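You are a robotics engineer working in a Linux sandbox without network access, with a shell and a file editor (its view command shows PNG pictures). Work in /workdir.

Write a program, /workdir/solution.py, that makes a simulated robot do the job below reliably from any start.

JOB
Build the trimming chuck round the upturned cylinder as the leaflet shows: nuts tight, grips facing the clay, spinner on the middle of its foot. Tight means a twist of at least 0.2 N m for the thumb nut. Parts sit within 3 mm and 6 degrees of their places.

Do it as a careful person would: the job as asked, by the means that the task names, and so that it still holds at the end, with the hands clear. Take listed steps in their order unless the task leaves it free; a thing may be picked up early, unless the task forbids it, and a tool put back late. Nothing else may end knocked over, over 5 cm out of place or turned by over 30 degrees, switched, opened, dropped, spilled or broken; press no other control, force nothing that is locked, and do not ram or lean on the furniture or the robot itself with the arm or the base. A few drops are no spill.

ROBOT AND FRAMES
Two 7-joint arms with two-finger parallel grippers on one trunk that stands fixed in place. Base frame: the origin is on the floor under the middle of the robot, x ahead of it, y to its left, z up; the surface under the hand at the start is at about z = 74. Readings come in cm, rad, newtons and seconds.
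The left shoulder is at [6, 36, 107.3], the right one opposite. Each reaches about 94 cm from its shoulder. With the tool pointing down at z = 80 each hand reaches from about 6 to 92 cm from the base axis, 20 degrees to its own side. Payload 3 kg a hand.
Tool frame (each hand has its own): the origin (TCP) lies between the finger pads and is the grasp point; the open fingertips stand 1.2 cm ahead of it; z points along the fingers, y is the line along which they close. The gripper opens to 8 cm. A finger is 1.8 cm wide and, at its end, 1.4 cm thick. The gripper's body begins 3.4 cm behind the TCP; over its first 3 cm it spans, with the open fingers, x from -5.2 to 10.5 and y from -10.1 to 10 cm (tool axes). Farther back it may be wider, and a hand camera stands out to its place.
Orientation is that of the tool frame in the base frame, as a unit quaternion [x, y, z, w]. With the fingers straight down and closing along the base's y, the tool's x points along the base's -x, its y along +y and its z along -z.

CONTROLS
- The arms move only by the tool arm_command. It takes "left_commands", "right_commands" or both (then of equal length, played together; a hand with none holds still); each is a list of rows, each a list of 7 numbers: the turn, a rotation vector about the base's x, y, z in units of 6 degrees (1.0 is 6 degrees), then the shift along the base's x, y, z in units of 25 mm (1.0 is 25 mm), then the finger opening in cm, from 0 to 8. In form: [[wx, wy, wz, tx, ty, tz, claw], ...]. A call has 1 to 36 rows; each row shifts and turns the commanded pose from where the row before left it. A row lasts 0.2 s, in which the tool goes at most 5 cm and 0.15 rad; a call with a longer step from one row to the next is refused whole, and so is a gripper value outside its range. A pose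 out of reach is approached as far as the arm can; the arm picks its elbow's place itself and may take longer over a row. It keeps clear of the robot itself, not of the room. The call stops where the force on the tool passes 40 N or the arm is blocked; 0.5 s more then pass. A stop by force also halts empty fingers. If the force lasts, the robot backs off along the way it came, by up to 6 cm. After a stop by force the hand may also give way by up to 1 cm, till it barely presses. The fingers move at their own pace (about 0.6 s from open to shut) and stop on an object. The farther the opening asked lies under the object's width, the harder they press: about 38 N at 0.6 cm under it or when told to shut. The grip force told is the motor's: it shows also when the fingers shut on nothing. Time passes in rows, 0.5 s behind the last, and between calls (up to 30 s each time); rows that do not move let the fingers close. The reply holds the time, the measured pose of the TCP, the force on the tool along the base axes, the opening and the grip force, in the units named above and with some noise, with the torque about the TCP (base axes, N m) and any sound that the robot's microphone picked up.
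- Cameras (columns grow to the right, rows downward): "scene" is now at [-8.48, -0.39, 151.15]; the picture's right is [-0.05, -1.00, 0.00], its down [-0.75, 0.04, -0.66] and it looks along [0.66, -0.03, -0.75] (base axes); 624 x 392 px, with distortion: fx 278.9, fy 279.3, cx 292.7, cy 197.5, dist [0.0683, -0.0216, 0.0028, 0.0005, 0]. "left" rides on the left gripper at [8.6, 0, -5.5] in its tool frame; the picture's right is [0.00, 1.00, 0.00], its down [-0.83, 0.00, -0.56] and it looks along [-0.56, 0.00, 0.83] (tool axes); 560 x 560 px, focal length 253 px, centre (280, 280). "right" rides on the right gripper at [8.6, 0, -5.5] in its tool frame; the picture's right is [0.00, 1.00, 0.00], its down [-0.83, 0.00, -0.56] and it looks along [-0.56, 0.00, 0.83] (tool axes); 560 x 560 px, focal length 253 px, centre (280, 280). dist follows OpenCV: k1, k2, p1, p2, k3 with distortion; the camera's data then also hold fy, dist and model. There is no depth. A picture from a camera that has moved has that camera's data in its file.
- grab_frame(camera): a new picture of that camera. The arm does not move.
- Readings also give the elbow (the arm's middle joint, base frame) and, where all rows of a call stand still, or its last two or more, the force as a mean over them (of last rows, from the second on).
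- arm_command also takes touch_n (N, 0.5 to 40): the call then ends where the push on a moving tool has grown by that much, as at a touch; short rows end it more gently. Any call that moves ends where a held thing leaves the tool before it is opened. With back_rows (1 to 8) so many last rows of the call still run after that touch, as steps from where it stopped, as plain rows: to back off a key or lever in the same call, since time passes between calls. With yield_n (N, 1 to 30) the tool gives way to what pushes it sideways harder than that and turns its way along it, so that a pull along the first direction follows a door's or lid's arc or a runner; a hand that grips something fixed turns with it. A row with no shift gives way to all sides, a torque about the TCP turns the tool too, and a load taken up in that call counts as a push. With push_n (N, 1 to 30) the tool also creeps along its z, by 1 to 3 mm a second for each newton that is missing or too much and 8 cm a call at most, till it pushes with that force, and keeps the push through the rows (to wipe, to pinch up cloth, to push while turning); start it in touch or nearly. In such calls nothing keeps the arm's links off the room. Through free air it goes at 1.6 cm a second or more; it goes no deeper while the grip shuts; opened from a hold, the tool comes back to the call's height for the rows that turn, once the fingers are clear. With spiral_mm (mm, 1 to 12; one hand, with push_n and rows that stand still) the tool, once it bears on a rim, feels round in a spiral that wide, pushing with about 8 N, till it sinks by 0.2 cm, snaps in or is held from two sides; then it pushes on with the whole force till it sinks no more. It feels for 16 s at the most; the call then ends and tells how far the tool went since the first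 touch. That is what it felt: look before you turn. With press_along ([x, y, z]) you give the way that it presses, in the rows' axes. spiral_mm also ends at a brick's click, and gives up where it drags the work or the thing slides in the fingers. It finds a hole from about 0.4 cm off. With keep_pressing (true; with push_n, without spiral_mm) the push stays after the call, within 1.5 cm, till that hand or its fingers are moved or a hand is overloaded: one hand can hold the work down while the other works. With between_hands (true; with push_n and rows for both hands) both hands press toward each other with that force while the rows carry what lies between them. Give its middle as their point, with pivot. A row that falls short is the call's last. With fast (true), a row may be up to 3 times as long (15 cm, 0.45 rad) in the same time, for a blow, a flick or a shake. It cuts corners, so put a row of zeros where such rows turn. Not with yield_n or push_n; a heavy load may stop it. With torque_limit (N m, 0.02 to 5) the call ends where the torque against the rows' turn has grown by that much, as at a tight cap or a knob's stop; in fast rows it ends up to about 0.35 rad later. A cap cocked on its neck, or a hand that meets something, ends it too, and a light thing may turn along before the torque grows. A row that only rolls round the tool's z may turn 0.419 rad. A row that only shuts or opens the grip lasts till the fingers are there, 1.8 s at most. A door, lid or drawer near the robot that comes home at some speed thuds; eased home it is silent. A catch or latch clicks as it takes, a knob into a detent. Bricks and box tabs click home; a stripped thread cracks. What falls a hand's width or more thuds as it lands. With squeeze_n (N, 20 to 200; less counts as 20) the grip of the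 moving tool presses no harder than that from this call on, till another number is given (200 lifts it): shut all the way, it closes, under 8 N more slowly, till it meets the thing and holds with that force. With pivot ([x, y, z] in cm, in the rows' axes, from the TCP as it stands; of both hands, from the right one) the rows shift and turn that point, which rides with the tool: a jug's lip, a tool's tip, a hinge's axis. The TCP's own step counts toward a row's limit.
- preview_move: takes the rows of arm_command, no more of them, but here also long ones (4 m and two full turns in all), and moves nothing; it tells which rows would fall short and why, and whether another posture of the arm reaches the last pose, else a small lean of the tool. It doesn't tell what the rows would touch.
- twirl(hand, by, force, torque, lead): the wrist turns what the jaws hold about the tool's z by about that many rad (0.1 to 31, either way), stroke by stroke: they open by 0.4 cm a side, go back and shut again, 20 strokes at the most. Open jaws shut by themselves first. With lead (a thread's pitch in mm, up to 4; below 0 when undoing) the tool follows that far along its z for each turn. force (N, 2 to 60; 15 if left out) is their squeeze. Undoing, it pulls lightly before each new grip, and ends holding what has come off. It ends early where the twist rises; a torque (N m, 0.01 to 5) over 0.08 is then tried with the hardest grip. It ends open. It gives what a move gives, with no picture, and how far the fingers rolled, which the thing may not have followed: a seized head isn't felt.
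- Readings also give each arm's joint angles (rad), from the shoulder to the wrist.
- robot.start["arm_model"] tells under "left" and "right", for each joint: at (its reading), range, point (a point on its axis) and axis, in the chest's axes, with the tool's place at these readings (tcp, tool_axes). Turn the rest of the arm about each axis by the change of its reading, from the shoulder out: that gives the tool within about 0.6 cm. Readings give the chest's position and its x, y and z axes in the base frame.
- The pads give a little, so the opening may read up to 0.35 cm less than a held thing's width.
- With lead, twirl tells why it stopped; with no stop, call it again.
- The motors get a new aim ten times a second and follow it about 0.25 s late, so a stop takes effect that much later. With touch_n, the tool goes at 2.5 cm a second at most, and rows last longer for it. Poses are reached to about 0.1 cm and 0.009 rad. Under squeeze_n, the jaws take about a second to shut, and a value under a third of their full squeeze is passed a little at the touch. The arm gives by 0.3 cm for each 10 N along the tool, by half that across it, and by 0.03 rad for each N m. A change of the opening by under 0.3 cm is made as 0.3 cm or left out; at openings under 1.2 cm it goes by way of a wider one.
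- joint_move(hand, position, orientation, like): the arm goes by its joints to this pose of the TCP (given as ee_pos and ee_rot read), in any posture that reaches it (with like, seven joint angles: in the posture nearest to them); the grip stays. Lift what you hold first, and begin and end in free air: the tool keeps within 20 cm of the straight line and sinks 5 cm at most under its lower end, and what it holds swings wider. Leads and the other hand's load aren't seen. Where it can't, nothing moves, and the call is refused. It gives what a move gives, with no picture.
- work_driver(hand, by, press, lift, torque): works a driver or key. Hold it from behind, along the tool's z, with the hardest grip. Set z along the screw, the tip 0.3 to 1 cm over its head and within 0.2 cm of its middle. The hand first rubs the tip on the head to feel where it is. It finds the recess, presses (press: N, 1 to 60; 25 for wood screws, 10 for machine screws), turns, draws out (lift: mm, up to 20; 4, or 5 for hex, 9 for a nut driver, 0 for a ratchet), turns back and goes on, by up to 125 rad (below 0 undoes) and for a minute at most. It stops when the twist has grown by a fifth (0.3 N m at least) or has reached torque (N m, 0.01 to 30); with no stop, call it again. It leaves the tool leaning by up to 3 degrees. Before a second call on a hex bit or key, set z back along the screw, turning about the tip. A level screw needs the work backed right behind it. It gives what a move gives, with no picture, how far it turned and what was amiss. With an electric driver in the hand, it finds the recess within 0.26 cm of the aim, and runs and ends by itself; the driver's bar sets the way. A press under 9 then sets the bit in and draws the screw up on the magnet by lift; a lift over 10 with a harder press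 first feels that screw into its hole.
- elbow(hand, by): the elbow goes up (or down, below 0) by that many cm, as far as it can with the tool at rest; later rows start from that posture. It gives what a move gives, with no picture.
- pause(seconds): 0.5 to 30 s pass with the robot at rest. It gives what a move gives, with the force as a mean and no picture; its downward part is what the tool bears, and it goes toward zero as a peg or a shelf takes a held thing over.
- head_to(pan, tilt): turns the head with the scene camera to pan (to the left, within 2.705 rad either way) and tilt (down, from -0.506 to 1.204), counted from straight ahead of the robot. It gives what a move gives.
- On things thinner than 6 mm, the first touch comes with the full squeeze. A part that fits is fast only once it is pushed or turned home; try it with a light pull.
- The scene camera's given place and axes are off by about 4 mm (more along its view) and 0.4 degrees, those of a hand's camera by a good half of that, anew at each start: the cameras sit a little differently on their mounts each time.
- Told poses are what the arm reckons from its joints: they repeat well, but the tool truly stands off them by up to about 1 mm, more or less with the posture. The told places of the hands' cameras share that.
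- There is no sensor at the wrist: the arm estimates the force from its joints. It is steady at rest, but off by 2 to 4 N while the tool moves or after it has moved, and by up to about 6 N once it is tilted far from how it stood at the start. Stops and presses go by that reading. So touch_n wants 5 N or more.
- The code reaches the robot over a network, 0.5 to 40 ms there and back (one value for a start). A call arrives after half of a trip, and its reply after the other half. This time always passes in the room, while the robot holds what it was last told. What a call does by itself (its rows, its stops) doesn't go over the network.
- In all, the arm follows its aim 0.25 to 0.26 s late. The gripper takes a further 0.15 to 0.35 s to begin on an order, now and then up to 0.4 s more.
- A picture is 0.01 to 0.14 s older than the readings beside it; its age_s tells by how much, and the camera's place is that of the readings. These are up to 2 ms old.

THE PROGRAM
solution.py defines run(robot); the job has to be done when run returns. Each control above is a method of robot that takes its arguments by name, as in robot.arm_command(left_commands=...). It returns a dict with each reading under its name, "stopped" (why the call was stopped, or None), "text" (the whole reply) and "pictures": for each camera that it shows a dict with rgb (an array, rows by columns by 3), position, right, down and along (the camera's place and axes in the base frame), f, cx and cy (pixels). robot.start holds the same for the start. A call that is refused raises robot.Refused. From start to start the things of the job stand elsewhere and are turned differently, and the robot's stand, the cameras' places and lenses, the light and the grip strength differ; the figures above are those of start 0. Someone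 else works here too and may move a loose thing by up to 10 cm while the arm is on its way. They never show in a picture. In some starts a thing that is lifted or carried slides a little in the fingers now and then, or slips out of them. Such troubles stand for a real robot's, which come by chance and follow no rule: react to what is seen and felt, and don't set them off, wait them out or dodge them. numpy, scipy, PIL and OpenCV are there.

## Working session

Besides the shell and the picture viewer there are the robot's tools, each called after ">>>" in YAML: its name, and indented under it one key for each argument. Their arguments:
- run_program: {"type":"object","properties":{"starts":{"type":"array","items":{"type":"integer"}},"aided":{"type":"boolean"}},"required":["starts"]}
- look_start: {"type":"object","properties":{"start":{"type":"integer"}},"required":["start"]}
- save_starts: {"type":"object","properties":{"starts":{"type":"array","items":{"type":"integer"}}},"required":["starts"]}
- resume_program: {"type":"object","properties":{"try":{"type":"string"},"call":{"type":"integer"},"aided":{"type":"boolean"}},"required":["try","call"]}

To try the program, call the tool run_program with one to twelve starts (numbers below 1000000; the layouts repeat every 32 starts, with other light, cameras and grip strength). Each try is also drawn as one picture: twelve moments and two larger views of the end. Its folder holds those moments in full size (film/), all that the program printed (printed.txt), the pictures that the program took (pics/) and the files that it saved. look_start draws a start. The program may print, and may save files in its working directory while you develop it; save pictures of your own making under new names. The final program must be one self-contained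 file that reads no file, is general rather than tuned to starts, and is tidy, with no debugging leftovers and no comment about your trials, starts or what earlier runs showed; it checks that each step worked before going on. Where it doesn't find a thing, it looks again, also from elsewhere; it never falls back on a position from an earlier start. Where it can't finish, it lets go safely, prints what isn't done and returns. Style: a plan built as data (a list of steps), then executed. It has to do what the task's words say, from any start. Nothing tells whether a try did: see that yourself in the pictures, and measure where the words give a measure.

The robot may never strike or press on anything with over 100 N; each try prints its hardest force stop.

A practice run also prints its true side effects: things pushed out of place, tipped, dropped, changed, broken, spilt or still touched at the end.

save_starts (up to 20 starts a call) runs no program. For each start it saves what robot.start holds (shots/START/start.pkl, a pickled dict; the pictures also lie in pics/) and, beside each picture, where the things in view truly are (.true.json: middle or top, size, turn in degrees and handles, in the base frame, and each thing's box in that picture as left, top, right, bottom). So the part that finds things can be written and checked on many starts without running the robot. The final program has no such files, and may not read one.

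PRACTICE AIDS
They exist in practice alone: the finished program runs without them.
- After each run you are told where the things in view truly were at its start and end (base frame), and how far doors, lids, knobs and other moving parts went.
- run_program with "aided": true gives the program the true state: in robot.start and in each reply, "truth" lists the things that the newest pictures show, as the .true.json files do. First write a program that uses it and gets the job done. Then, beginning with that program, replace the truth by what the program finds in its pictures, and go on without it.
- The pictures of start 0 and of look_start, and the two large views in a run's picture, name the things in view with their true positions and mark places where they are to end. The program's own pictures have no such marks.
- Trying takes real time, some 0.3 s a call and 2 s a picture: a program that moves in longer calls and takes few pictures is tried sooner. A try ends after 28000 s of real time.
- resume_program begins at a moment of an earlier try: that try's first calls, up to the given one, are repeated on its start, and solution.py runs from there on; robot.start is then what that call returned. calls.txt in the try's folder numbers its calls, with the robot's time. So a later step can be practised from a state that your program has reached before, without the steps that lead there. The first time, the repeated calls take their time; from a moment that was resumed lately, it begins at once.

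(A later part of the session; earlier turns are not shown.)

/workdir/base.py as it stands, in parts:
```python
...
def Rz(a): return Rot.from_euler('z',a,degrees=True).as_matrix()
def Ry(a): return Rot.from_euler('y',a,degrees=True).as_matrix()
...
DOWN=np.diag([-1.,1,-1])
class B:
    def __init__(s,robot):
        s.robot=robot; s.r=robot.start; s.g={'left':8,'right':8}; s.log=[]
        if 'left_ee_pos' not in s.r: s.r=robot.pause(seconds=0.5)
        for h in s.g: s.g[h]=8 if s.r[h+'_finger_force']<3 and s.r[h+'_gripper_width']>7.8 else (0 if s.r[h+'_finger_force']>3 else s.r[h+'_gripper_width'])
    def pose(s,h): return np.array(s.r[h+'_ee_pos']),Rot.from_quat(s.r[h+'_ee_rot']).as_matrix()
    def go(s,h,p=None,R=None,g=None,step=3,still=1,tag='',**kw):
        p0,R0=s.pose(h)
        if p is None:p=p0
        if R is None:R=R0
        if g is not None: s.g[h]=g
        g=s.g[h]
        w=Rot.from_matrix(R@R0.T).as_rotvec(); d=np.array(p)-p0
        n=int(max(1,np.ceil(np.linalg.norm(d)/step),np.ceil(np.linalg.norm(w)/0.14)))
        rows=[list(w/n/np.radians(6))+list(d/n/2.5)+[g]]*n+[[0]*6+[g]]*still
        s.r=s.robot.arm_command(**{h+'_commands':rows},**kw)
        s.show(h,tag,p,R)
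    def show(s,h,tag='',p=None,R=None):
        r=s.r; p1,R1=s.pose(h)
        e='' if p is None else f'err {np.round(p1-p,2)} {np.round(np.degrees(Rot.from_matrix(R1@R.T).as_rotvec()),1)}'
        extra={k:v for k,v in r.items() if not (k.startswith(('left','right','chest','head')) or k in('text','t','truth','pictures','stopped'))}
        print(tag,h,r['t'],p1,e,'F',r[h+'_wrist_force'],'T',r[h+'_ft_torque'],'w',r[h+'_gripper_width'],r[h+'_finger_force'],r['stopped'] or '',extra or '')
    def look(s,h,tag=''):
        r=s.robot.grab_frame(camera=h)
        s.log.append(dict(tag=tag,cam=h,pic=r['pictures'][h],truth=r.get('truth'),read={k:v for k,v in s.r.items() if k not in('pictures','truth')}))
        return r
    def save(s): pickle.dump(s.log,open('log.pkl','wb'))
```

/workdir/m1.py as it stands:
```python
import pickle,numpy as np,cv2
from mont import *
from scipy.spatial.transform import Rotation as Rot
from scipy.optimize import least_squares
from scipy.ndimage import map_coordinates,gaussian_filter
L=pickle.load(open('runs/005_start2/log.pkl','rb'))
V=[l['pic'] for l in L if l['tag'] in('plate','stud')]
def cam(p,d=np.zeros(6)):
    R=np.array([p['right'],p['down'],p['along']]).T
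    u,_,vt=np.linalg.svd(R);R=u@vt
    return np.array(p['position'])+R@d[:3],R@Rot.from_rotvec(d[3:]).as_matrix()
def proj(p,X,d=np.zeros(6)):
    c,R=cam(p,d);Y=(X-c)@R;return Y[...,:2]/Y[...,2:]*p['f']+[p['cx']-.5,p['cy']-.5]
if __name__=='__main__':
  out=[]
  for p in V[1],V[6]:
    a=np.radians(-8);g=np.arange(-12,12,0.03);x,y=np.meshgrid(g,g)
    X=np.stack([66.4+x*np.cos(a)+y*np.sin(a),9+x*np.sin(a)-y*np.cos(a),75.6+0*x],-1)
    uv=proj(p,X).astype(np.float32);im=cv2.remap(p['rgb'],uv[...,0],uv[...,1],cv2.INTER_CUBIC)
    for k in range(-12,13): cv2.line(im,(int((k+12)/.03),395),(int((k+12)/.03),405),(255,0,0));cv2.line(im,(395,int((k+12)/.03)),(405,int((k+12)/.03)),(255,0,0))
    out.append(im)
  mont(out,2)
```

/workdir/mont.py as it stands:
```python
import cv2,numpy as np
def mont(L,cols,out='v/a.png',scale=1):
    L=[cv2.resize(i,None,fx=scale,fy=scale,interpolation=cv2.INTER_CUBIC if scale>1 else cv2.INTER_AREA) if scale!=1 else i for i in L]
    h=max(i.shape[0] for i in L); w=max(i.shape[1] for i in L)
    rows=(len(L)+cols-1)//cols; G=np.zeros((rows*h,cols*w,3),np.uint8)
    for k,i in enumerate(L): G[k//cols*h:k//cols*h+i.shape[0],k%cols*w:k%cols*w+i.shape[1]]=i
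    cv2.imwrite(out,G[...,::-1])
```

View /workdir/v/a.png

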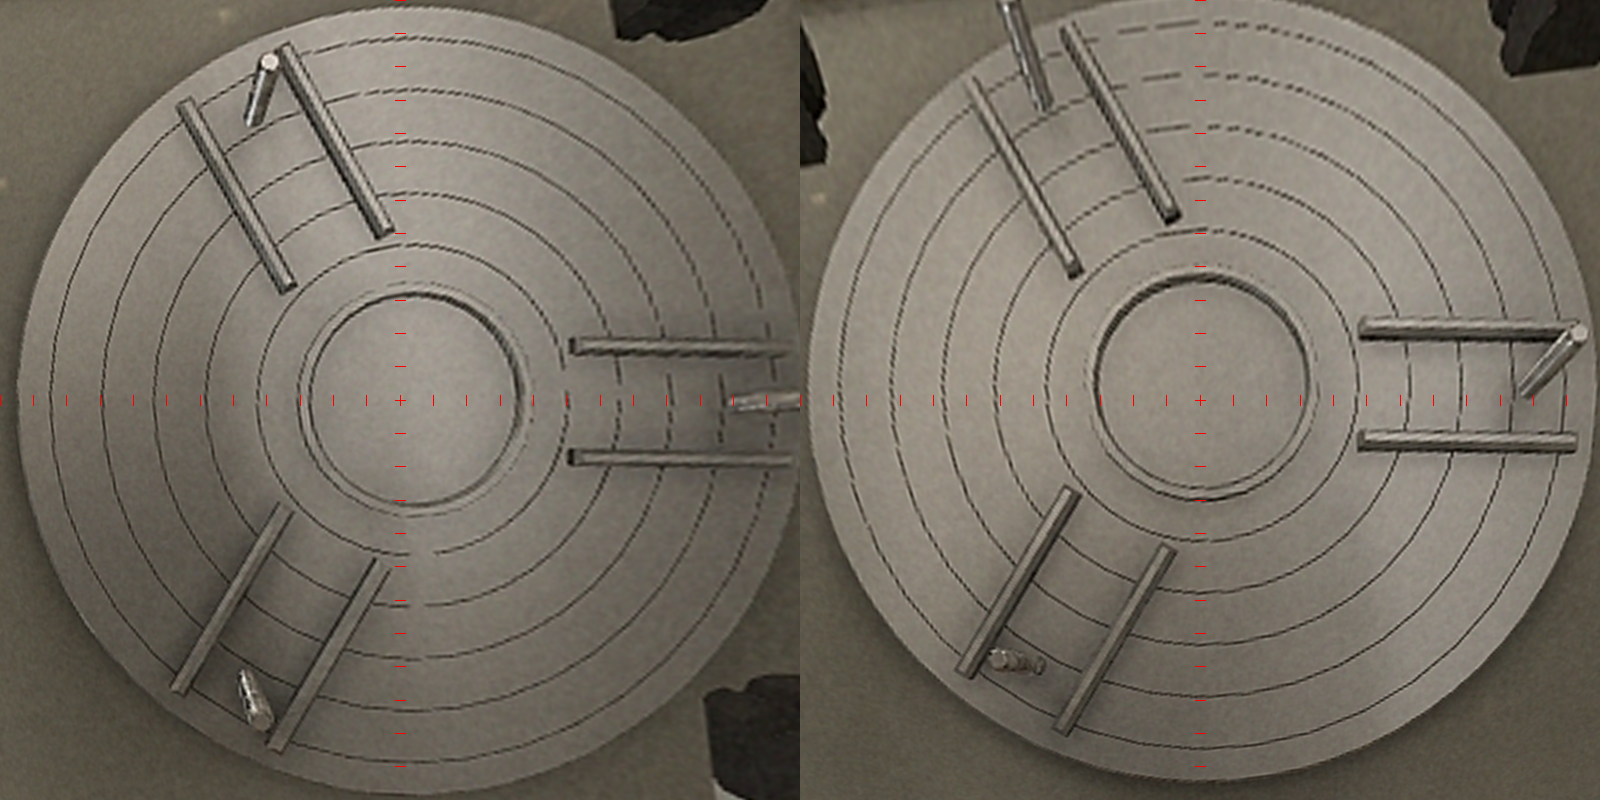

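```bash
cd /workdir; cat > m2.py <<'E'
from m1 import *
G=[gaussian_filter(np.log(p['rgb'].astype(float).mean(2)+5),0.6) for p in V]
th=np.radians(np.arange(0,360,2.)); keep=np.abs((np.degrees(th)+8+60)%120-60)>26; th=th[keep]
def pts(q,th=th,dr=0):
    return np.concatenate([np.stack([q[6]+(r+dr)*np.cos(th),q[7]+(r+dr)*np.sin(th),q[8]+0*th],-1) for r in q[9:14]])
q=np.r_[np.zeros(6),66.4,9,76.1,4.5,6,7.5,9,10.5]
for it,w in enumerate([6,5,3,2,2]):
    O=[]
    for p,g in zip(V,G):
        uv=proj(p,pts(q),q[:6]);t=proj(p,pts(q,th+.01),q[:6])-uv;t/=np.linalg.norm(t,axis=1,keepdims=True);n=t[:,::-1]*[1,-1]
        s=np.arange(-w-2,w+2.01,.25);S=uv[:,None]+s[:,None]*n[:,None]
        pr=sum(map_coordinates(g,[S[...,1]+k*t[:,1:],S[...,0]+k*t[:,:1]],order=3,mode='nearest') for k in(-1.5,-.5,.5,1.5))/4
        r=np.minimum(pr[:,:-16],pr[:,16:])-pr[:,8:-8];r2=(pr[:,:-16]+pr[:,16:])/2-pr[:,8:-8];k=r2.argmax(1).clip(1,r.shape[1]-2);i=np.arange(len(k))
        off=s[8:-8][k]+.25*.5*(r2[i,k-1]-r2[i,k+1])/(r2[i,k-1]-2*r2[i,k]+r2[i,k+1]+1e-9)
        ok=(r[i,k]>.04)&(uv>5).all(1)&(uv[:,1]<345)&(uv[:,0]<555)&(abs(off)<w)
        O.append((ok,uv+off[:,None]*n,n))
    def res(q,each=False):
        r=[((proj(p,pts(q),q[:6])-m)*n).sum(1)[ok] for p,(ok,m,n) in zip(V,O)]
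        return r if each else np.concatenate(r)
    q=least_squares(res,q,loss='cauchy',f_scale=w/6).x;print(np.round(q[:3],3),np.round(np.degrees(q[3:6]),3),np.round(q[6:],3),np.median(abs(res(q))))
for p,(ok,m,n) in zip(V,O):
    f=lambda e:((proj(p,pts(q)+e,q[:6])-m)*n).sum(1)[ok]
    e=least_squares(f,np.zeros(3),loss='cauchy',f_scale=.3).x
    f6=lambda e:((proj(p,pts(q),q[:6]+e)-m)*n).sum(1)[ok]
    print(ok.sum(),np.round(e,3),np.round(np.median(abs(f(e*0))),2),np.round(np.median(abs(f(e))),2))
np.save('q5.npy',q)
out=[]
for p in V[1],V[11]:
    a=np.radians(-8 if p is V[1] else 112);x,y=np.meshgrid(np.arange(2,12,0.0125),np.arange(-3,3,0.0125))
    X=np.stack([q[6]+x*np.cos(a)+y*np.sin(a),q[7]+x*np.sin(a)-y*np.cos(a),q[8]+0*x],-1)
    uv=proj(p,X,q[:6]).astype(np.float32);im=cv2.remap(p['rgb'],uv[...,0],uv[...,1],cv2.INTER_CUBIC)
    for k in np.arange(0,10,.5): cv2.line(im,(int(k*80),235),(int(k*80),245),(255,0,0));cv2.line(im,(395,int(k*80)),(405,int(k*80)),(255,0,0))
    out.append(im)
mont(out,2)
E
python3 m2.py
```

```text
[-0.009 -0.172  0.131] [-0.153  0.217 -0.165] [66.433  9.022 76.175  4.485  5.981  7.477  8.973 10.468] 0.11984765127949604
[-0.004 -0.178  0.128] [-0.165  0.208 -0.176] [66.433  9.022 76.173  4.489  5.986  7.481  8.977 10.472] 0.11533497018273756
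[-0.004 -0.177  0.129] [-0.163  0.209 -0.175] [66.433  9.022 76.173  4.489  5.985  7.481  8.976 10.472] 0.11402220308155611
[-0.005 -0.177  0.13 ] [-0.162  0.212 -0.175] [66.433  9.022 76.173  4.489  5.985  7.48   8.976 10.471] 0.11374359084702783
[-0.005 -0.177  0.13 ] [-0.162  0.212 -0.175] [66.433  9.022 76.173  4.489  5.985  7.48   8.976 10.471] 0.1137842378077272
480 [-0.013 -0.013 -0.003] 0.12 0.06
435 [0.004 0.017 0.004] 0.14 0.06
420 [0.001 0.002 0.   ] 0.07 0.07
444 [0.    0.019 0.009] 0.12 0.07
431 [ 0.006 -0.001 -0.012] 0.08 0.07
426 [ 0.009 -0.01   0.002] 0.13 0.07
440 [-0.     0.007  0.019] 0.13 0.07
438 [-0.01  -0.013  0.025] 0.15 0.07
460 [-0.008 -0.002  0.013] 0.09 0.07
468 [ 0.015 -0.022 -0.018] 0.13 0.07
168 [ 0.007  0.015 -0.004] 0.14 0.1
62 [ 0.013  0.003 -0.   ] 0.16 0.11
214 [ 0.001 -0.03  -0.015] 0.1 0.08
268 [ 0.01  -0.007 -0.014] 0.15 0.08
```

View /workdir/v/a.png

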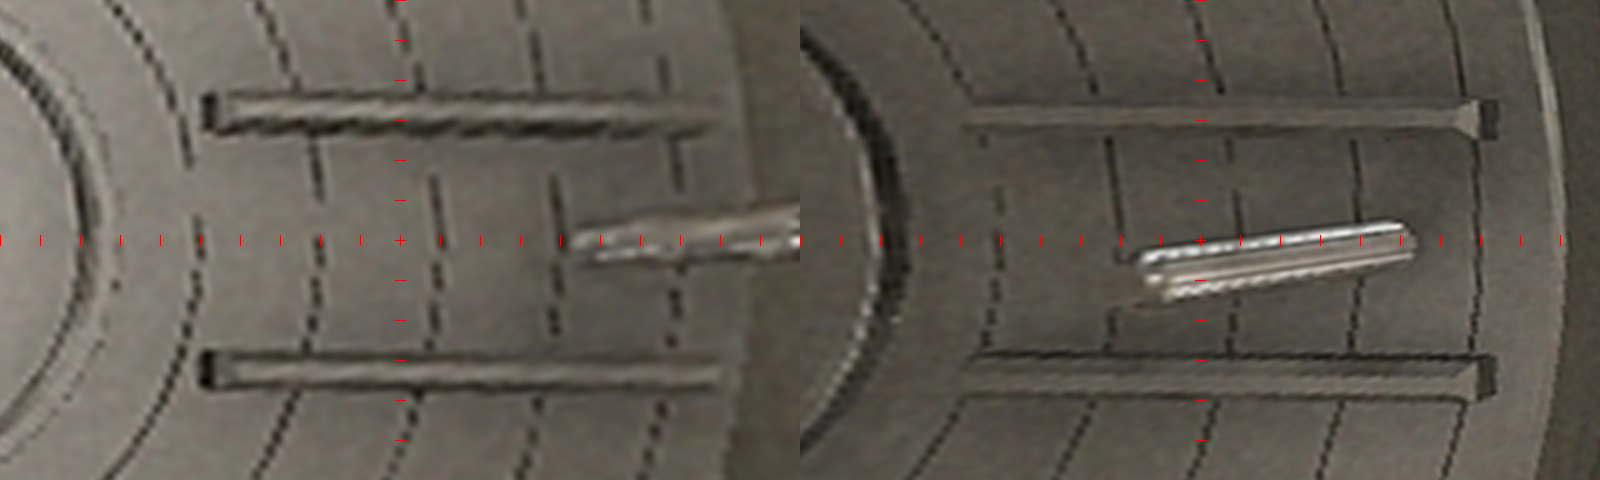

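```bash
cd /workdir
cat base.py - > solution.py <<'E'
def run(robot):
    b=B(robot); P=np.array([66.43,9.02,76.2])
    def aim(h,t,yaw,pitch,d,tag):
        R=Rz(yaw)@Ry(pitch)@DOWN
        cam=np.array(t)-d*(R@np.array([-.563,0,.826])); b.go(h,cam-R@np.array([8.6,0,-5.5]),R); b.look(h,tag)
    b.go('right',[45,-45,105],DOWN)
    for yaw,pitch,d in [(0,0,13),(0,20,12),(60,10,13),(-70,10,13)]: aim('left',[66,34.5,76],yaw,pitch,d,'slider')
    b.go('left',[62,34.5,90],DOWN)
    for yaw,pitch,d in [(0,0,15),(0,15,16),(-50,0,16)]: aim('left',[76,34.5,78],yaw,pitch,d,'rack')
    b.go('left',[62,34.5,90],DOWN)
    for yaw,pitch,d in [(0,0,11),(0,25,11),(60,-15,11)]: aim('left',[49.6,34,75],yaw,pitch,d,'nut')
    b.go('left',[55,24,92],DOWN)
    b.go('left',[45,-5,92],Rz(-50)@DOWN)
    for yaw,pitch,d in [(-38,-20,11),(-38,25,11),(-110,0,11),(20,-10,11)]: aim('left',[39.9,-12,75],yaw,pitch,d,'grip')
    b.go('left',[45,-5,92],Rz(-50)@DOWN)
    for yaw,pitch,d in [(-38,-15,14),(-50,-5,16),(-70,-15,14)]: aim('left',[65.4,-23.3,76],yaw,pitch,d,'spinner')
    b.go('left',[58,-12,95],Rz(-40)@DOWN); b.look('left','cyl')
    b.go('left',[66,-10,90],Rz(-40)@Ry(-15)@DOWN); b.look('left','cyl')
    b.go('left',[66,5,90],DOWN)
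    S=P+9.4*np.array([np.cos(np.radians(112)),np.sin(np.radians(112)),0])
    b.go('left',P+[0,0,6],DOWN,g=3)
    b.go('left',P+[0,0,0],DOWN,touch_n=6,step=0.5,still=0,tag='touch')
    b.go('left',b.pose('left')[0]+[0,0,.3],DOWN,g=0,still=3)
    b.go('left',P+[0,0,9],DOWN)
    b.go('left',P+[0,-14,6],DOWN)
    b.go('left',P+[0,-13.5,-0.4],DOWN)
    for k in range(5): b.go('left',b.pose('left')[0]+[0,.4,0],DOWN,step=.2,tag='push',still=2)
    b.go('left',P+[0,-13,9],DOWN,g=8)
    aim('left',P,0,10,24,'plate')
    b.save()
E
```

```text
(no output)
```

>>> run_program:
  starts: [2]

```text
start 2: the program ran to its end; ended at 80 s after 59 calls; force stops 0; side effects: none; picture: runs/006_start2/film.png
truly, at the start (base frame, cm): chuck plate middle [66.4, 9.0, 76.6], turned -98.0 degrees; chuck slider middle [89.8, 34.2, 74.9], turned 29.0 degrees; chuck rod middle [76.0, 41.0, 77.9], turned -90.0 degrees; rubber grip middle [64.2, -15.4, 75.9], turned 155.0 degrees; chuck slider middle [66.0, 34.5, 75.8], turned 0.0 degrees; chuck rod middle [76.0, 34.5, 77.9], turned -90.0 degrees; rubber grip middle [55.3, -15.4, 75.9], turned 132.0 degrees; chuck slider middle [65.8, 50.9, 74.9], turned -179.0 degrees; chuck rod middle [76.0, 28.0, 77.9], turned -90.0 degrees; rubber grip middle [39.9, -12.0, 75.0], turned 52.0 degrees; rim cushion middle [82.0, -31.2, 74.5], turned -10.0 degrees; leather-hard cylinder middle [76.6, -17.9, 79.1], turned -101.0 degrees; trimming spinner middle [65.4, -23.3, 75.6], turned -86.0 degrees; thumb nut middle [73.1, 46.5, 75.2], turned 174.0 degrees; thumb nut middle [49.6, 34.0, 74.7], turned 56.0 degrees; thumb nut middle [69.3, 29.7, 75.6], turned 40.0 degrees
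truly, at the end (base frame, cm): chuck plate middle [66.3, 11.6, 76.6], turned -99.0 degrees; chuck slider middle [89.8, 34.2, 74.9], turned 29.0 degrees; chuck rod middle [76.0, 41.0, 77.9], turned -90.0 degrees; rubber grip middle [64.2, -15.4, 75.9], turned 155.0 degrees; chuck slider middle [66.0, 34.5, 75.8], turned 0.0 degrees; chuck rod middle [76.0, 34.5, 77.9], turned -90.0 degrees; rubber grip middle [55.3, -15.4, 75.9], turned 132.0 degrees; chuck slider middle [65.8, 50.9, 74.9], turned -179.0 degrees; chuck rod middle [76.0, 28.0, 77.9], turned -90.0 degrees; rubber grip middle [39.9, -12.0, 75.0], turned 52.0 degrees; rim cushion middle [82.0, -31.2, 74.5], turned -10.0 degrees; leather-hard cylinder middle [76.6, -17.9, 79.1], turned -101.0 degrees; trimming spinner middle [65.4, -23.3, 75.6], turned -86.0 degrees; thumb nut middle [73.1, 46.5, 75.2], turned 174.0 degrees; thumb nut middle [49.6, 34.0, 74.7], turned 56.0 degrees; thumb nut middle [69.3, 29.7, 75.6], turned 40.0 degrees
7 [ 65.09 -22.52  82.07] err [-0.01 -0.04  0.03] [-0.1 -0.1 -0. ] F [0.4, -0.7, -0.6] T [-0.16, 0.07, -0.02] w 8.0 0.0  
 left 55.9 [ 57.96 -12.01  95.01] err [-0.04 -0.01  0.01] [0.1 0.2 0.1] F [-1.8, -1.0, -0.3] T [-0.08, -0.06, -0.06] w 8.0 0.1  
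 left 57.5 [66.08 -9.99 89.94] err [ 0.08  0.01 -0.06] [-0.1  0.1 -0.3] F [-0.2, -1.1, 0.8] T [0.14, 0.04, -0.07] w 8.0 0.1  
 left 59.5 [65.98  4.95 90.02] err [-0.02 -0.05  0.02] [-0.1  0.1  0.1] F [-1.0, -2.5, 0.4] T [0.29, -0.02, -0.09] w 8.0 0.0  
 left 60.8 [66.44  9.12 82.23] err [0.01 0.1  0.03] [ 0.2  0.  -0.1] F [-0.9, -0.2, -0.2] T [0.19, -0.12, 0.2] w 3.02 0.1  
touch left 63.7 [66.43  8.92 77.76] err [ 0.   -0.1   1.56] [ 0.2  0.  -0.2] F [0.8, -0.1, 0.9] T [-0.01, 0.09, -0.01] w 3.02 0.0 stopped in row 12 (left hand): the force on the tool changed by as much as was asked; the commanded pose now lies on the row's line, as far along as the tool got {'stopped in row 12 (left hand)': "the force on the tool changed by as much as was asked; the commanded pose now lies on the row's line, as far along as the tool got"}
 left 65.0 [66.45  8.97 77.96] err [ 0.02  0.05 -0.1 ] [-0.3 -0.1  0.3] F [-1.6, -0.5, 0.9] T [-0.05, -0.13, 0.05] w 0.0 26.4  
 left 66.4 [66.42  9.04 85.26] err [-0.01  0.02  0.06] [ 0.1 -0.2 -0.1] F [0.9, -0.1, -1.2] T [0.06, 0.17, -0.08] w 0.0 26.7  
 left 68.1 [66.4  -5.02 82.24] err [-0.03 -0.04  0.04] [ 0.   0.3 -0.1] F [-0.4, 0.2, 0.8] T [-0.26, -0.05, 0.02] w 0.0 27.0  
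 left 69.5 [66.49 -4.46 75.77] err [ 0.06  0.02 -0.03] [ 0.1 -0.1  0. ] F [-0.3, -0.9, -0.2] T [0.07, 0.03, 0.05] w 0.0 27.1  
push left 71.0 [66.43 -4.11 75.78] err [-0.06 -0.05  0.01] [ 0.1 -0.1  0. ] F [-0.4, -1.7, -2.1] T [0.12, 0.0, -0.05] w 0.0 26.6  
push left 72.3 [66.45 -3.81 75.77] err [ 0.02 -0.1  -0.01] [-0.3  0.1  0.3] F [1.7, -5.0, -0.3] T [0.21, 0.12, -0.1] w 0.0 26.2  
push left 73.7 [66.42 -3.79 75.77] err [-0.03 -0.38  0.  ] [-0.3  0.1 -0.6] F [2.8, -12.2, -2.1] T [0.14, 0.07, -0.14] w 0.0 26.6  
push left 75.0 [66.28 -3.48 75.76] err [-0.14 -0.09 -0.01] [0.  0.2 0.1] F [0.2, -13.6, -1.1] T [0.05, -0.01, -0.12] w 0.0 26.2  
push left 76.4 [66.28 -3.08 75.77] err [0.   0.   0.01] [ 0.2 -0.2  0.2] F [0.4, -13.4, -2.0] T [0.04, 0.18, -0.08] w 0.0 26.3  
 left 77.9 [66.63 -3.32 85.24] err [0.2  0.66 0.04] [ 0.2 -0.1  0.1] F [-1.5, -0.7, 0.6] T [0.02, -0.13, 0.01] w 7.98 0.1  
 left 79.7 [64.01  8.96 91.12] err [-0.07 -0.06 -0.04] [-0.2 -0.   0.2] F [2.0, -0.4, -0.2] T [-0.04, 0.36, -0.05] w 7.98 0.0
```

```bash
cd /workdir
cat > m3.py <<'E'
from m1 import *
L=pickle.load(open('runs/006_start2/log.pkl','rb'));d=np.load('q5.npy')[:6]
def Rz(a): return Rot.from_euler('z',a,degrees=True).as_matrix()
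def box(x0,x1,y0,y1,z0,z1):
    c=np.array([[x0,y0],[x1,y0],[x1,y1],[x0,y1],[x0,y0]]);return [np.c_[c,[z]*5] for z in(z0,z1)]+[np.array([[*k,z0],[*k,z1]]) for k in c[:4]]
def circ(r,z,x=0,y=0,n=48,a=0): t=np.linspace(0,2*np.pi,n+1)+a;return [np.c_[x+r*np.cos(t),y+r*np.sin(t),z+0*t]]
def ov(p,lines,c,yaw,half,N=480):
    c=np.array(c,float);u=proj(p,c,d);r=half*p['f']/np.linalg.norm(c-p['position']);s=N/2/r
    M=np.array([[-s,0,N/2+s*u[0]],[0,-s,N/2+s*u[1]]]);im=cv2.warpAffine(p['rgb'],M,(N,N),flags=cv2.INTER_CUBIC)
    im=(255*(im/255)**.7).astype(np.uint8)
    for l in lines:
        uv=proj(p,l@Rz(yaw).T+c,d)@M[:,:2].T+M[:,2]
        for a,b in zip(uv[:-1],uv[1:]):
            for t in np.linspace(0,1,max(2,int(np.linalg.norm(b-a)/6))):
                x,y=np.round(a+(b-a)*t).astype(int)
                if 0<=x<N and 0<=y<N: im[y,x]=(0,255,0)
    return im
if __name__=='__main__':
  out=[]
  for l in L:
    p=l['pic'];t=l['tag']
    if t=='slider': out.append(ov(p,box(-3.4,3.4,-1.3,1.3,-.9,.9)+circ(.4,.9,2.0)+box(-2.9,-1.3,-.8,.8,.9,.9),[66,34.5,75.8],0,4.3))
    if t=='grip': out.append(ov(p,box(-1.9,.5,-1.2,1.2,-1,1)+box(.5,1.9,-1,1,-1,1),[39.9,-12,75],52,2.8))
    if t=='nut': out.append(ov(p,circ(1.3,.75,n=10)+circ(1.3,-.75,n=10)+circ(.35,.75),[49.6,34,74.75],56+18,2))
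  out.append(ov([l for l in L if l['tag']=='spinner'][0]['pic'],circ(1.9,.4)+circ(1.9,-.65)+circ(.9,.65),[65.4,-23.3,75.55],0,2.6))
  mont(out,4)
E
python3 m3.py
```

```text
(no output)
```

View /workdir/v/a.png

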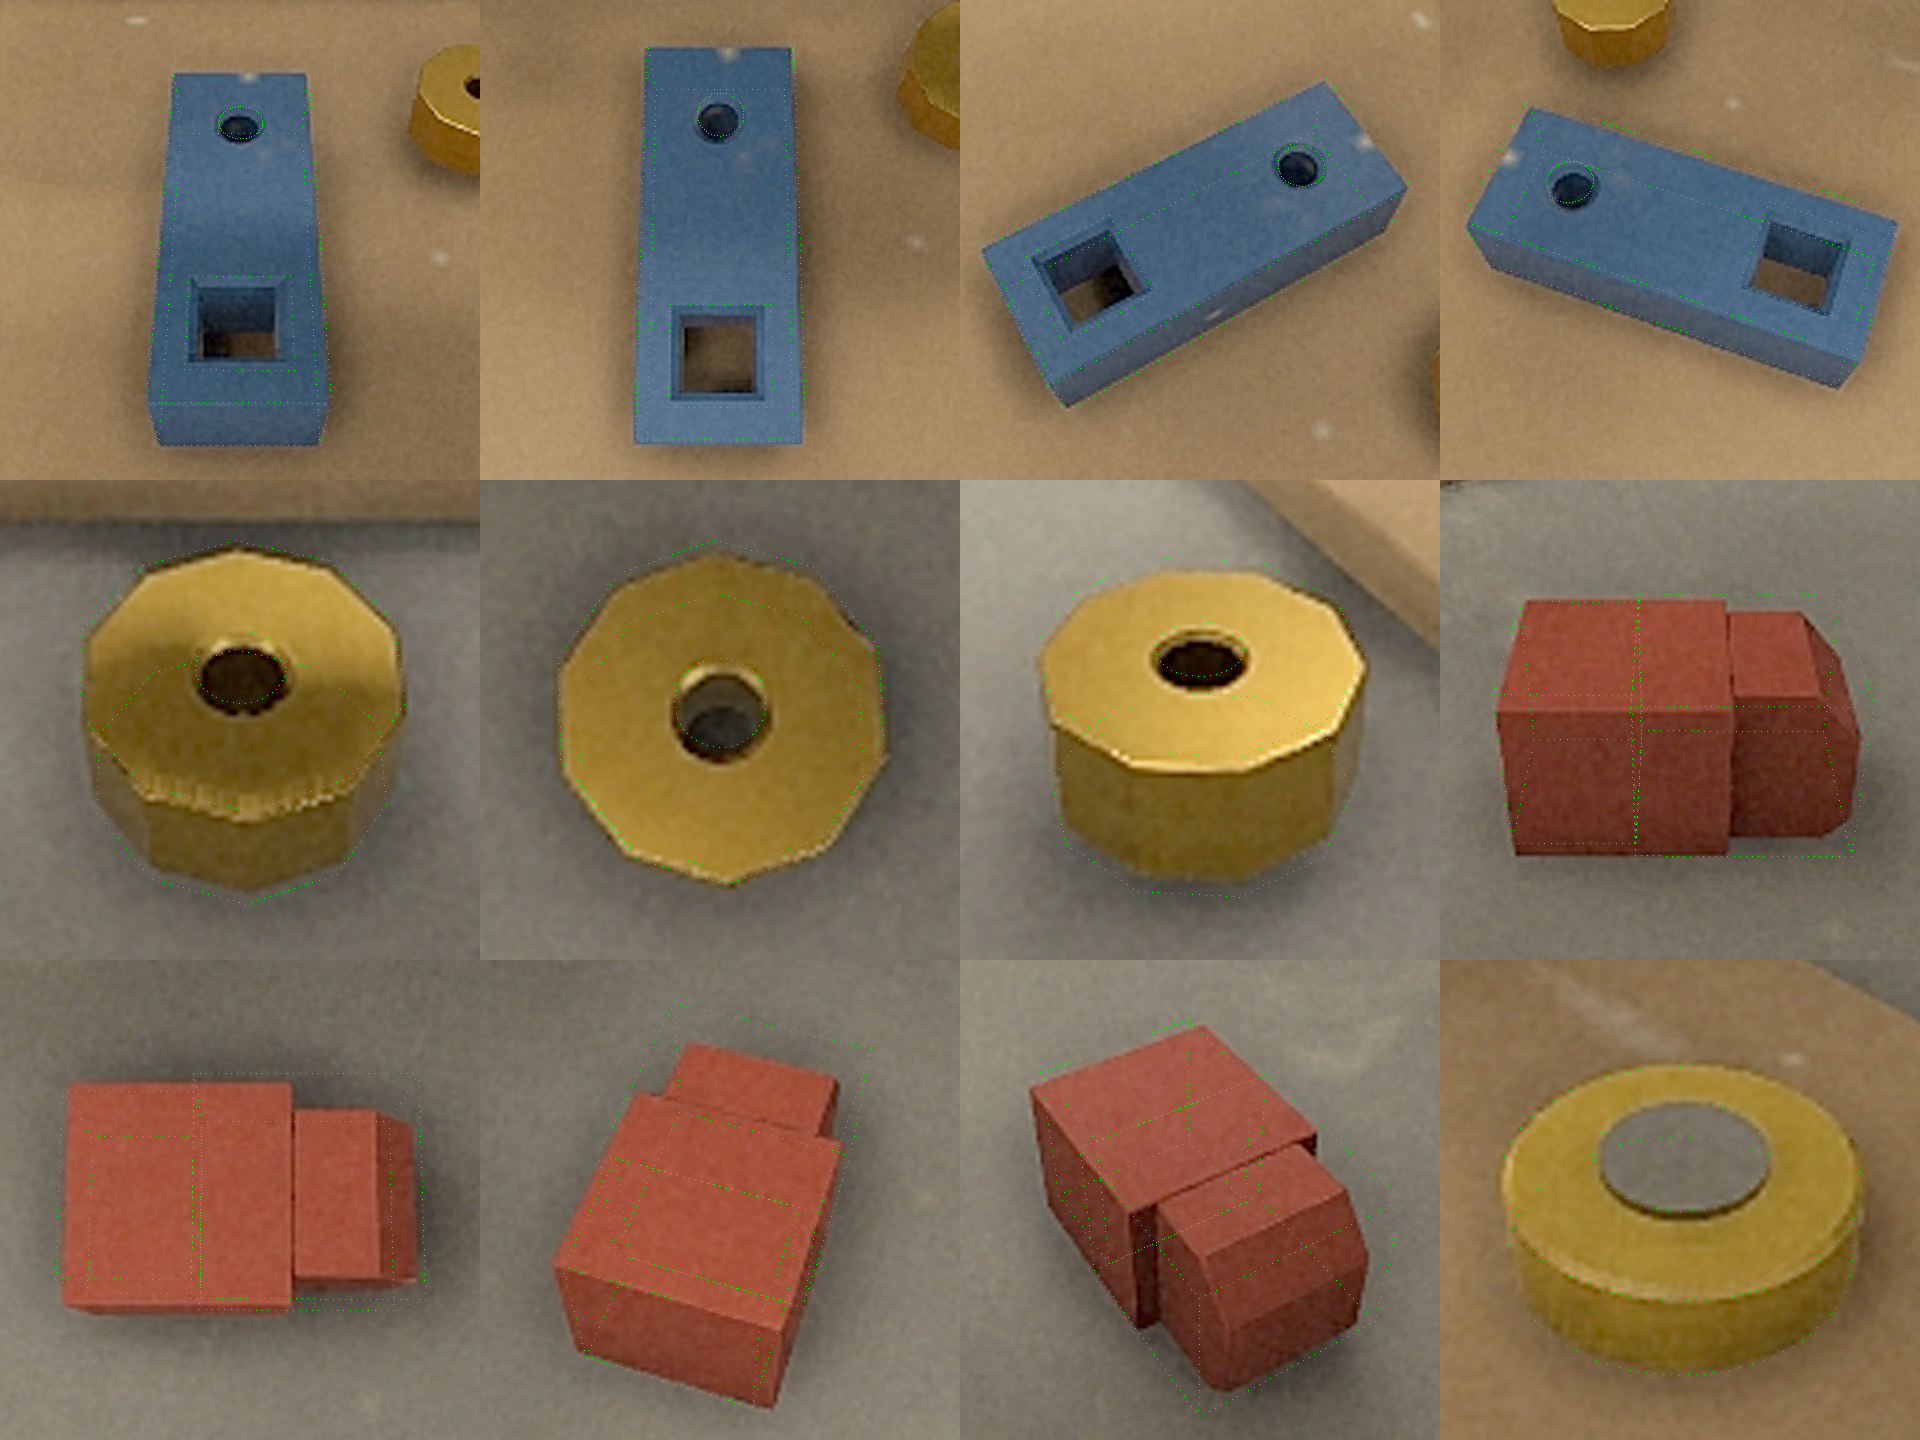

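```bash
cd /workdir
python3 - <<'E'
s=open('/workdir/base.py').read()
s=s.replace("        p0,R0=s.pose(h)\n        if p is None","        p0,R0=s.pose(h)\n        c=s.cmd.get(h)\n        if c is not None and np.linalg.norm(c[0]-p0)<.8: p0,R0=c\n        if p is None")
s=s.replace("s.log=[]","s.log=[]; s.cmd={}")
s=s.replace("        s.show(h,tag,p,R)\n","        s.cmd[h]=None if s.r['stopped'] or 'push_n' in kw else (np.array(p,float),R)\n        s.show(h,tag,p,R)\n")
s=s.replace("print(tag,h,r['t']","if tag or r['stopped']: print(tag,h[0],r['t']").replace("r['stopped'] or '',extra or '')","r['stopped'] or '',{k:v for k,v in extra.items() if not k.startswith('stopped')} or '')")
s+='''    def truth(s,h,name):
        r=s.look(h,'t_'+name); print('  TRUTH',[(t['name'][-6:],t['centre'],t['yaw'],t['tilt']) for t in r['truth'] if name in t['name']])
    def call(s,h,name,**kw):
        s.r=getattr(s.robot,name)(**kw); s.cmd[h]=None; s.show(h,name)
def Y(a,p=0): return Rz(a)@Ry(p)@DOWN
def U(a): return np.array([np.cos(np.radians(a)),np.sin(np.radians(a)),0])
Z=np.array([0,0,1.])
'''
open('/workdir/base.py','w').write(s)
E
cat base.py - > solution.py <<'E'
def run(robot):
    b=B(robot); P=np.array([66.43,9.02,76.2]); L='left'; a=111.6
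    S=P+9.4*U(a)
    b.go(L,[67.5,34.5,92],Y(-90)); b.go(L,[67.5,34.5,88],Y(-180),g=4.5)
    b.go(L,[67.5,34.5,76.7],step=2,tag='at slider'); b.go(L,g=0,still=2,tag='grip'); b.look(L,'held')
    b.go(L,[67.5,34.5,87],tag='lift'); b.truth(L,'slider')
    T=S-.5*U(a)
    b.go(L,T+8*Z,Y(a-180)); b.go(L,T+5.3*Z,tag='hover'); b.truth(L,'slider')
    b.go(L,T+1.6*Z,step=.3,touch_n=6,still=0,tag='down'); b.truth(L,'slider')
    b.go(L,still=5,push_n=12,tag='push'); b.truth(L,'slider')
    b.go(L,g=4,still=2); b.go(L,T+10*Z); b.truth(L,'slider')
    b.go(L,[49.6,34,86],Y(56-72),g=4.5); b.go(L,[49.6,34,75.6],step=2,tag='at nut'); b.go(L,g=0,still=2,tag='grip'); b.look(L,'held')
    b.go(L,[49.6,34,85]); b.truth(L,'nut')
    b.go(L,S+7*Z,Y(0)); b.go(L,S+5.2*Z,tag='hover'); b.truth(L,'nut')
    b.go(L,S+3*Z,step=.2,touch_n=5,still=0,tag='down'); b.truth(L,'nut')
    b.call(L,'twirl',hand=L,by=6.3,lead=1,torque=0.3); print(b.r['text']); b.truth(L,'nut')
    b.call(L,'twirl',hand=L,by=31,lead=1,torque=0.3); b.truth(L,'nut')
    b.save()
E
```

```text
(no output)
```

>>> run_program:
  starts: [2]
  aided: true

```text
start 2: the program ran to its end; ended at 60 s after 32 calls; force stops 3, the hardest at 40 N; side effects: none; picture: runs/007_start2/film.png
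truly, at the start (base frame, cm): chuck plate middle [66.4, 9.0, 76.6], turned -98.0 degrees; chuck slider middle [89.8, 34.2, 74.9], turned 29.0 degrees; chuck rod middle [76.0, 41.0, 77.9], turned -90.0 degrees; rubber grip middle [64.2, -15.4, 75.9], turned 155.0 degrees; chuck slider middle [66.0, 34.5, 75.8], turned 0.0 degrees; chuck rod middle [76.0, 34.5, 77.9], turned -90.0 degrees; rubber grip middle [55.3, -15.4, 75.9], turned 132.0 degrees; chuck slider middle [65.8, 50.9, 74.9], turned -179.0 degrees; chuck rod middle [76.0, 28.0, 77.9], turned -90.0 degrees; rubber grip middle [39.9, -12.0, 75.0], turned 52.0 degrees; rim cushion middle [82.0, -31.2, 74.5], turned -10.0 degrees; leather-hard cylinder middle [76.6, -17.9, 79.1], turned -101.0 degrees; trimming spinner middle [65.4, -23.3, 75.6], turned -86.0 degrees; thumb nut middle [73.1, 46.5, 75.2], turned 174.0 degrees; thumb nut middle [49.6, 34.0, 74.7], turned 56.0 degrees; thumb nut middle [69.3, 29.7, 75.6], turned 40.0 degrees
truly, at the end (base frame, cm): chuck plate middle [66.4, 9.0, 76.6], turned -98.0 degrees; chuck rod middle [76.6, 41.0, 77.9], turned -89.0 degrees; rubber grip middle [64.2, -15.4, 75.9], turned 155.0 degrees; chuck slider middle [63.7, 15.8, 77.1], turned 112.0 degrees; rubber grip middle [55.3, -15.4, 75.9], turned 132.0 degrees; chuck slider middle [65.8, 50.9, 74.9], turned -179.0 degrees; rubber grip middle [39.9, -12.0, 75.0], turned 52.0 degrees; rim cushion middle [82.0, -31.2, 74.5], turned -10.0 degrees; leather-hard cylinder middle [76.6, -17.9, 79.1], turned -101.0 degrees; trimming spinner middle [65.4, -23.3, 75.6], turned -86.0 degrees; thumb nut middle [73.1, 46.5, 75.2], turned 174.0 degrees; thumb nut middle [65.7, 18.5, 77.4], turned 109.0 degrees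; thumb nut middle [70.1, 29.5, 75.6], turned 41.0 degrees; slider board middle [66.7, 34.2, 75.3], turned -89.0 degrees; trimming board middle [64.5, -18.4, 74.4], turned -86.0 degrees; trimming chuck leaflet middle [91.7, 6.6, 87.3], turned -89.0 degrees
sed its limit at 40 N (the readings are from after the stop); the commanded pose is now the measured one {'stops so far': '3, the hardest at 40 N'}
hover l 33.5 [62.89 17.83 81.39] err [-0.08  0.07 -0.01] [-0.  -0.1  0. ] F [1.3, 0.3, -1.3] T [0.03, 0.2, 0.04] w 2.48 35.9  {'stops so far': '3, the hardest at 40 N'}
  TRUTH [('mb nut', [73.1, 46.5, 75.2], 174.0, 90), ('mb nut', [62.0, 18.1, 80.4], 25.0, 0), ('mb nut', [70.1, 29.5, 75.6], 41.0, 0)]
down l 35.0 [62.98 17.85 80.97] err [0.01 0.09 1.77] [0. 0. 0.] F [0.4, -0.6, 1.0] T [0.08, -0.03, 0.02] w 2.48 36.2 stopped in row 5 (left hand): the force on the tool changed by as much as was asked; the commanded pose now lies on the row's line, as far along as the tool got {'stops so far': '3, the hardest at 40 N'}
  TRUTH [('mb nut', [73.1, 46.5, 75.2], 174.0, 90), ('mb nut', [62.1, 18.1, 79.9], 25.0, 0), ('mb nut', [70.1, 29.5, 75.6], 41.0, 0)]
twirl l 57.9 [62.92 17.82 80.67]  F [0.1, -0.6, 0.3] T [-0.02, 0.04, -0.08] w 0.0 28.1 the grip shut on nothing {'stops so far': '3, the hardest at 40 N', 'fingers rolled': 4.014, 'strokes': 2}
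t: 57.9
left_ee_pos: [62.92, 17.82, 80.67]
left_ee_rot: [0.545, 0.839, -0.001, 0.0]
left_wrist_force: [0.1, -0.6, 0.3]
left_mean force: [0.16, -0.64, 0.36]
left_ft_torque: [-0.02, 0.04, -0.08]
left_gripper_width: 0.0
left_finger_force: 28.1
left_joint angles: [0.183, 0.564, 0.124, 2.026, -0.119, 0.559, -0.764]
left_elbow: [29.19, 30.69, 129.62]
right_ee_pos: [55.87, -24.01, 100.51]
right_ee_rot: [-0.001, 1.0, 0.0, 0.0]
right_wrist_force: [2.5, -1.3, -0.4]
right_mean force: [2.39, -1.32, -0.37]
right_ft_torque: [0.16, 0.23, -0.03]
right_gripper_width: 8.0
right_finger_force: 0.1
right_joint angles: [0.161, -0.023, 0.075, 2.278, 0.002, 0.887, 0.234]
right_elbow: [13.3, -34.21, 139.1]
chest position: [0.0, 0.01, 107.3]
chest axes: [[1.0, 0.0, 0.0], [0.0, 1.0, 0.0], [0.0, 0.0, 1.0]]
head pan, tilt: [0.124, 0.845]
stops so far: 3, the hardest at 40 N
fingers rolled: 4.014
strokes: 2
stopped: the grip shut on nothing
  TRUTH [('mb nut', [73.1, 46.5, 75.2], 174.0, 90), ('mb nut', [65.7, 18.5, 77.4], 109.0, 90), ('mb nut', [70.1, 29.5, 75.6], 41.0, 0)]
twirl l 60.0 [62.92 17.82 80.67]  F [0.2, -0.6, 0.3] T [-0.03, 0.04, -0.08] w 0.0 27.8 the jaws are shut, and hold nothing {'stops so far': '3, the hardest at 40 N', 'fingers rolled': 0.0, 'strokes': 0}
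  TRUTH [('mb nut', [73.1, 46.5, 75.2], 174.0, 90), ('mb nut', [65.7, 18.5, 77.4], 109.0, 90), ('mb nut', [70.1, 29.5, 75.6], 41.0, 0)]
```

```bash
cd /workdir; head -24 runs/007_start2/printed.txt | cut -c1-330;  python3 -c "
import pickle,glob
from mont import *
L=pickle.load(open('runs/007_start2/log.pkl','rb'))
mont([l['pic']['rgb'][::-1,::-1][70:370,100:460] for l in L][:12],4)
"
```

```text
at slider l 8.3 [67.5  34.44 76.8 ] err [ 0.   -0.06  0.1 ] [0.  0.  0.1] F [0.7, -2.3, -0.7] T [0.14, 0.05, -0.04] w 4.5 0.2  
grip l 9.8 [67.5  34.45 76.79] err [ 0.   -0.05  0.09] [0.  0.  0.1] F [0.9, -2.3, -0.8] T [0.12, 0.09, -0.02] w 2.57 35.5  
lift l 11.4 [67.44 34.36 87.08] err [-0.06 -0.14  0.08] [0.  0.  0.1] F [-0.2, -0.6, 0.3] T [-0.09, 0.11, -0.08] w 2.57 36.5  
  TRUTH [('slider', [89.8, 34.2, 74.9], 29.0, 0), ('slider', [65.9, 34.4, 86.1], 0.0, 0), ('slider', [65.8, 50.9, 74.9], -179.0, 0)]
hover l 16.1 [63.12 17.25 81.59] err [-0.03 -0.05  0.09] [ 0.  -0.2  0. ] F [0.1, -0.9, -0.8] T [0.13, 0.04, -0.09] w 2.57 35.9  
  TRUTH [('slider', [89.8, 34.2, 74.9], 29.0, 0), ('slider', [63.7, 15.8, 80.6], 112.0, 0), ('slider', [65.8, 50.9, 74.9], -179.0, 0)]
down l 19.3 [63.16 17.21 78.09] err [ 0.01 -0.09  0.29] [0. 0. 0.] F [0.6, -1.9, 3.3] T [0.28, 0.35, -0.03] w 2.57 36.2  
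  TRUTH [('slider', [89.8, 34.2, 74.9], 29.0, 0), ('slider', [63.7, 15.8, 77.1], 112.0, 0), ('slider', [65.8, 50.9, 74.9], -179.0, 0)]
push l 21.1 [63.18 17.2  78.09] err [ 0.03 -0.1   0.29] [ 0.  -0.2  0. ] F [-1.5, -0.2, 13.6] T [0.34, 0.45, -0.06] w 2.57 36.1  
  TRUTH [('slider', [89.8, 34.2, 74.9], 29.0, 0), ('slider', [63.7, 15.8, 77.1], 112.0, 0), ('slider', [65.8, 50.9, 74.9], -179.0, 0)]
  TRUTH [('slider', [89.8, 34.2, 74.9], 29.0, 0), ('slider', [63.7, 15.8, 77.1], 112.0, 0), ('slider', [65.8, 50.9, 74.9], -179.0, 0)]
at nut l 28.8 [49.57 34.03 75.23] err [-0.03  0.03 -0.37] [ 0.   0.  -0.1] F [-2.9, -1.0, 7.9] T [0.06, 0.04, -0.12] w 4.46 0.0  
grip l 29.7 [49.63 34.02 75.54] err [ 0.03  0.02 -0.06] [-0.  -0.1 -0.1] F [-5.0, 0.1, 9.3] T [-0.28, -0.19, -0.19] w 2.53 36.4 stopped in row 1 (left hand): the force on the tool passed its limit at 40 N (the readings are from after the stop); the commanded pose is now the measured one {'stops so far': '1, the hardest at 40 N'}
 l 30.3 [49.59 34.01 75.23] err [-0.01  0.01 -9.77] [-0.1  0.2  0.1] F [-0.1, -0.9, -0.7] T [0.04, -0.02, 0.04] w 2.54 35.5 stopped in row 1 (left hand): the force on the tool passed its limit at 40 N (the readings are from after the stop); the commanded pose is now the measured one {'stops so far': '2, the hardest at 40 N'}
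  TRUTH [('mb nut', [73.1, 46.5, 75.2], 174.0, 90), ('mb nut', [49.7, 34.0, 74.8], 56.0, 0), ('mb nut', [69.3, 29.7, 75.6], 40.0, 0)]
 l 31.1 [49.59 33.95 75.25] err [-13.38  16.19  -7.95] [ -0.1   0.  -16.1] F [0.0, 0.8, -0.5] T [-0.21, -0.06, 0.07] w 3.14 0.1 stopped in row 1 (left hand): the force on the tool passed its limit at 40 N (the readings are from after the stop); the commanded pose is now the measured one {'stops so far': '3, the hardest at 40 N'}
hover l 33.5 [62.89 17.83 81.39] err [-0.08  0.07 -0.01] [-0.  -0.1  0. ] F [1.3, 0.3, -1.3] T [0.03, 0.2, 0.04] w 2.48 35.9  {'stops so far': '3, the hardest at 40 N'}
  TRUTH [('mb nut', [73.1, 46.5, 75.2], 174.0, 90), ('mb nut', [62.0, 18.1, 80.4], 25.0, 0), ('mb nut', [70.1, 29.5, 75.6], 41.0, 0)]
down l 35.0 [62.98 17.85 80.97] err [0.01 0.09 1.77] [0. 0. 0.] F [0.4, -0.6, 1.0] T [0.08, -0.03, 0.02] w 2.48 36.2 stopped in row 5 (left hand): the force on the tool changed by as much as was asked; the commanded pose now lies on the row's line, as far along as the tool got {'stops so far': '3, the hardest at 40 N'}
  TRUTH [('mb nut', [73.1, 46.5, 75.2], 174.0, 90), ('mb nut', [62.1, 18.1, 79.9], 25.0, 0), ('mb nut', [70.1, 29.5, 75.6], 41.0, 0)]
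twirl l 57.9 [62.92 17.82 80.67]  F [0.1, -0.6, 0.3] T [-0.02, 0.04, -0.08] w 0.0 28.1 the grip shut on nothing {'stops so far': '3, the hardest at 40 N', 'fingers rolled': 4.014, 'strokes': 2}
t: 57.9
left_ee_pos: [62.92, 17.82, 80.67]
left_ee_rot: [0.545, 0.839, -0.001, 0.0]
```

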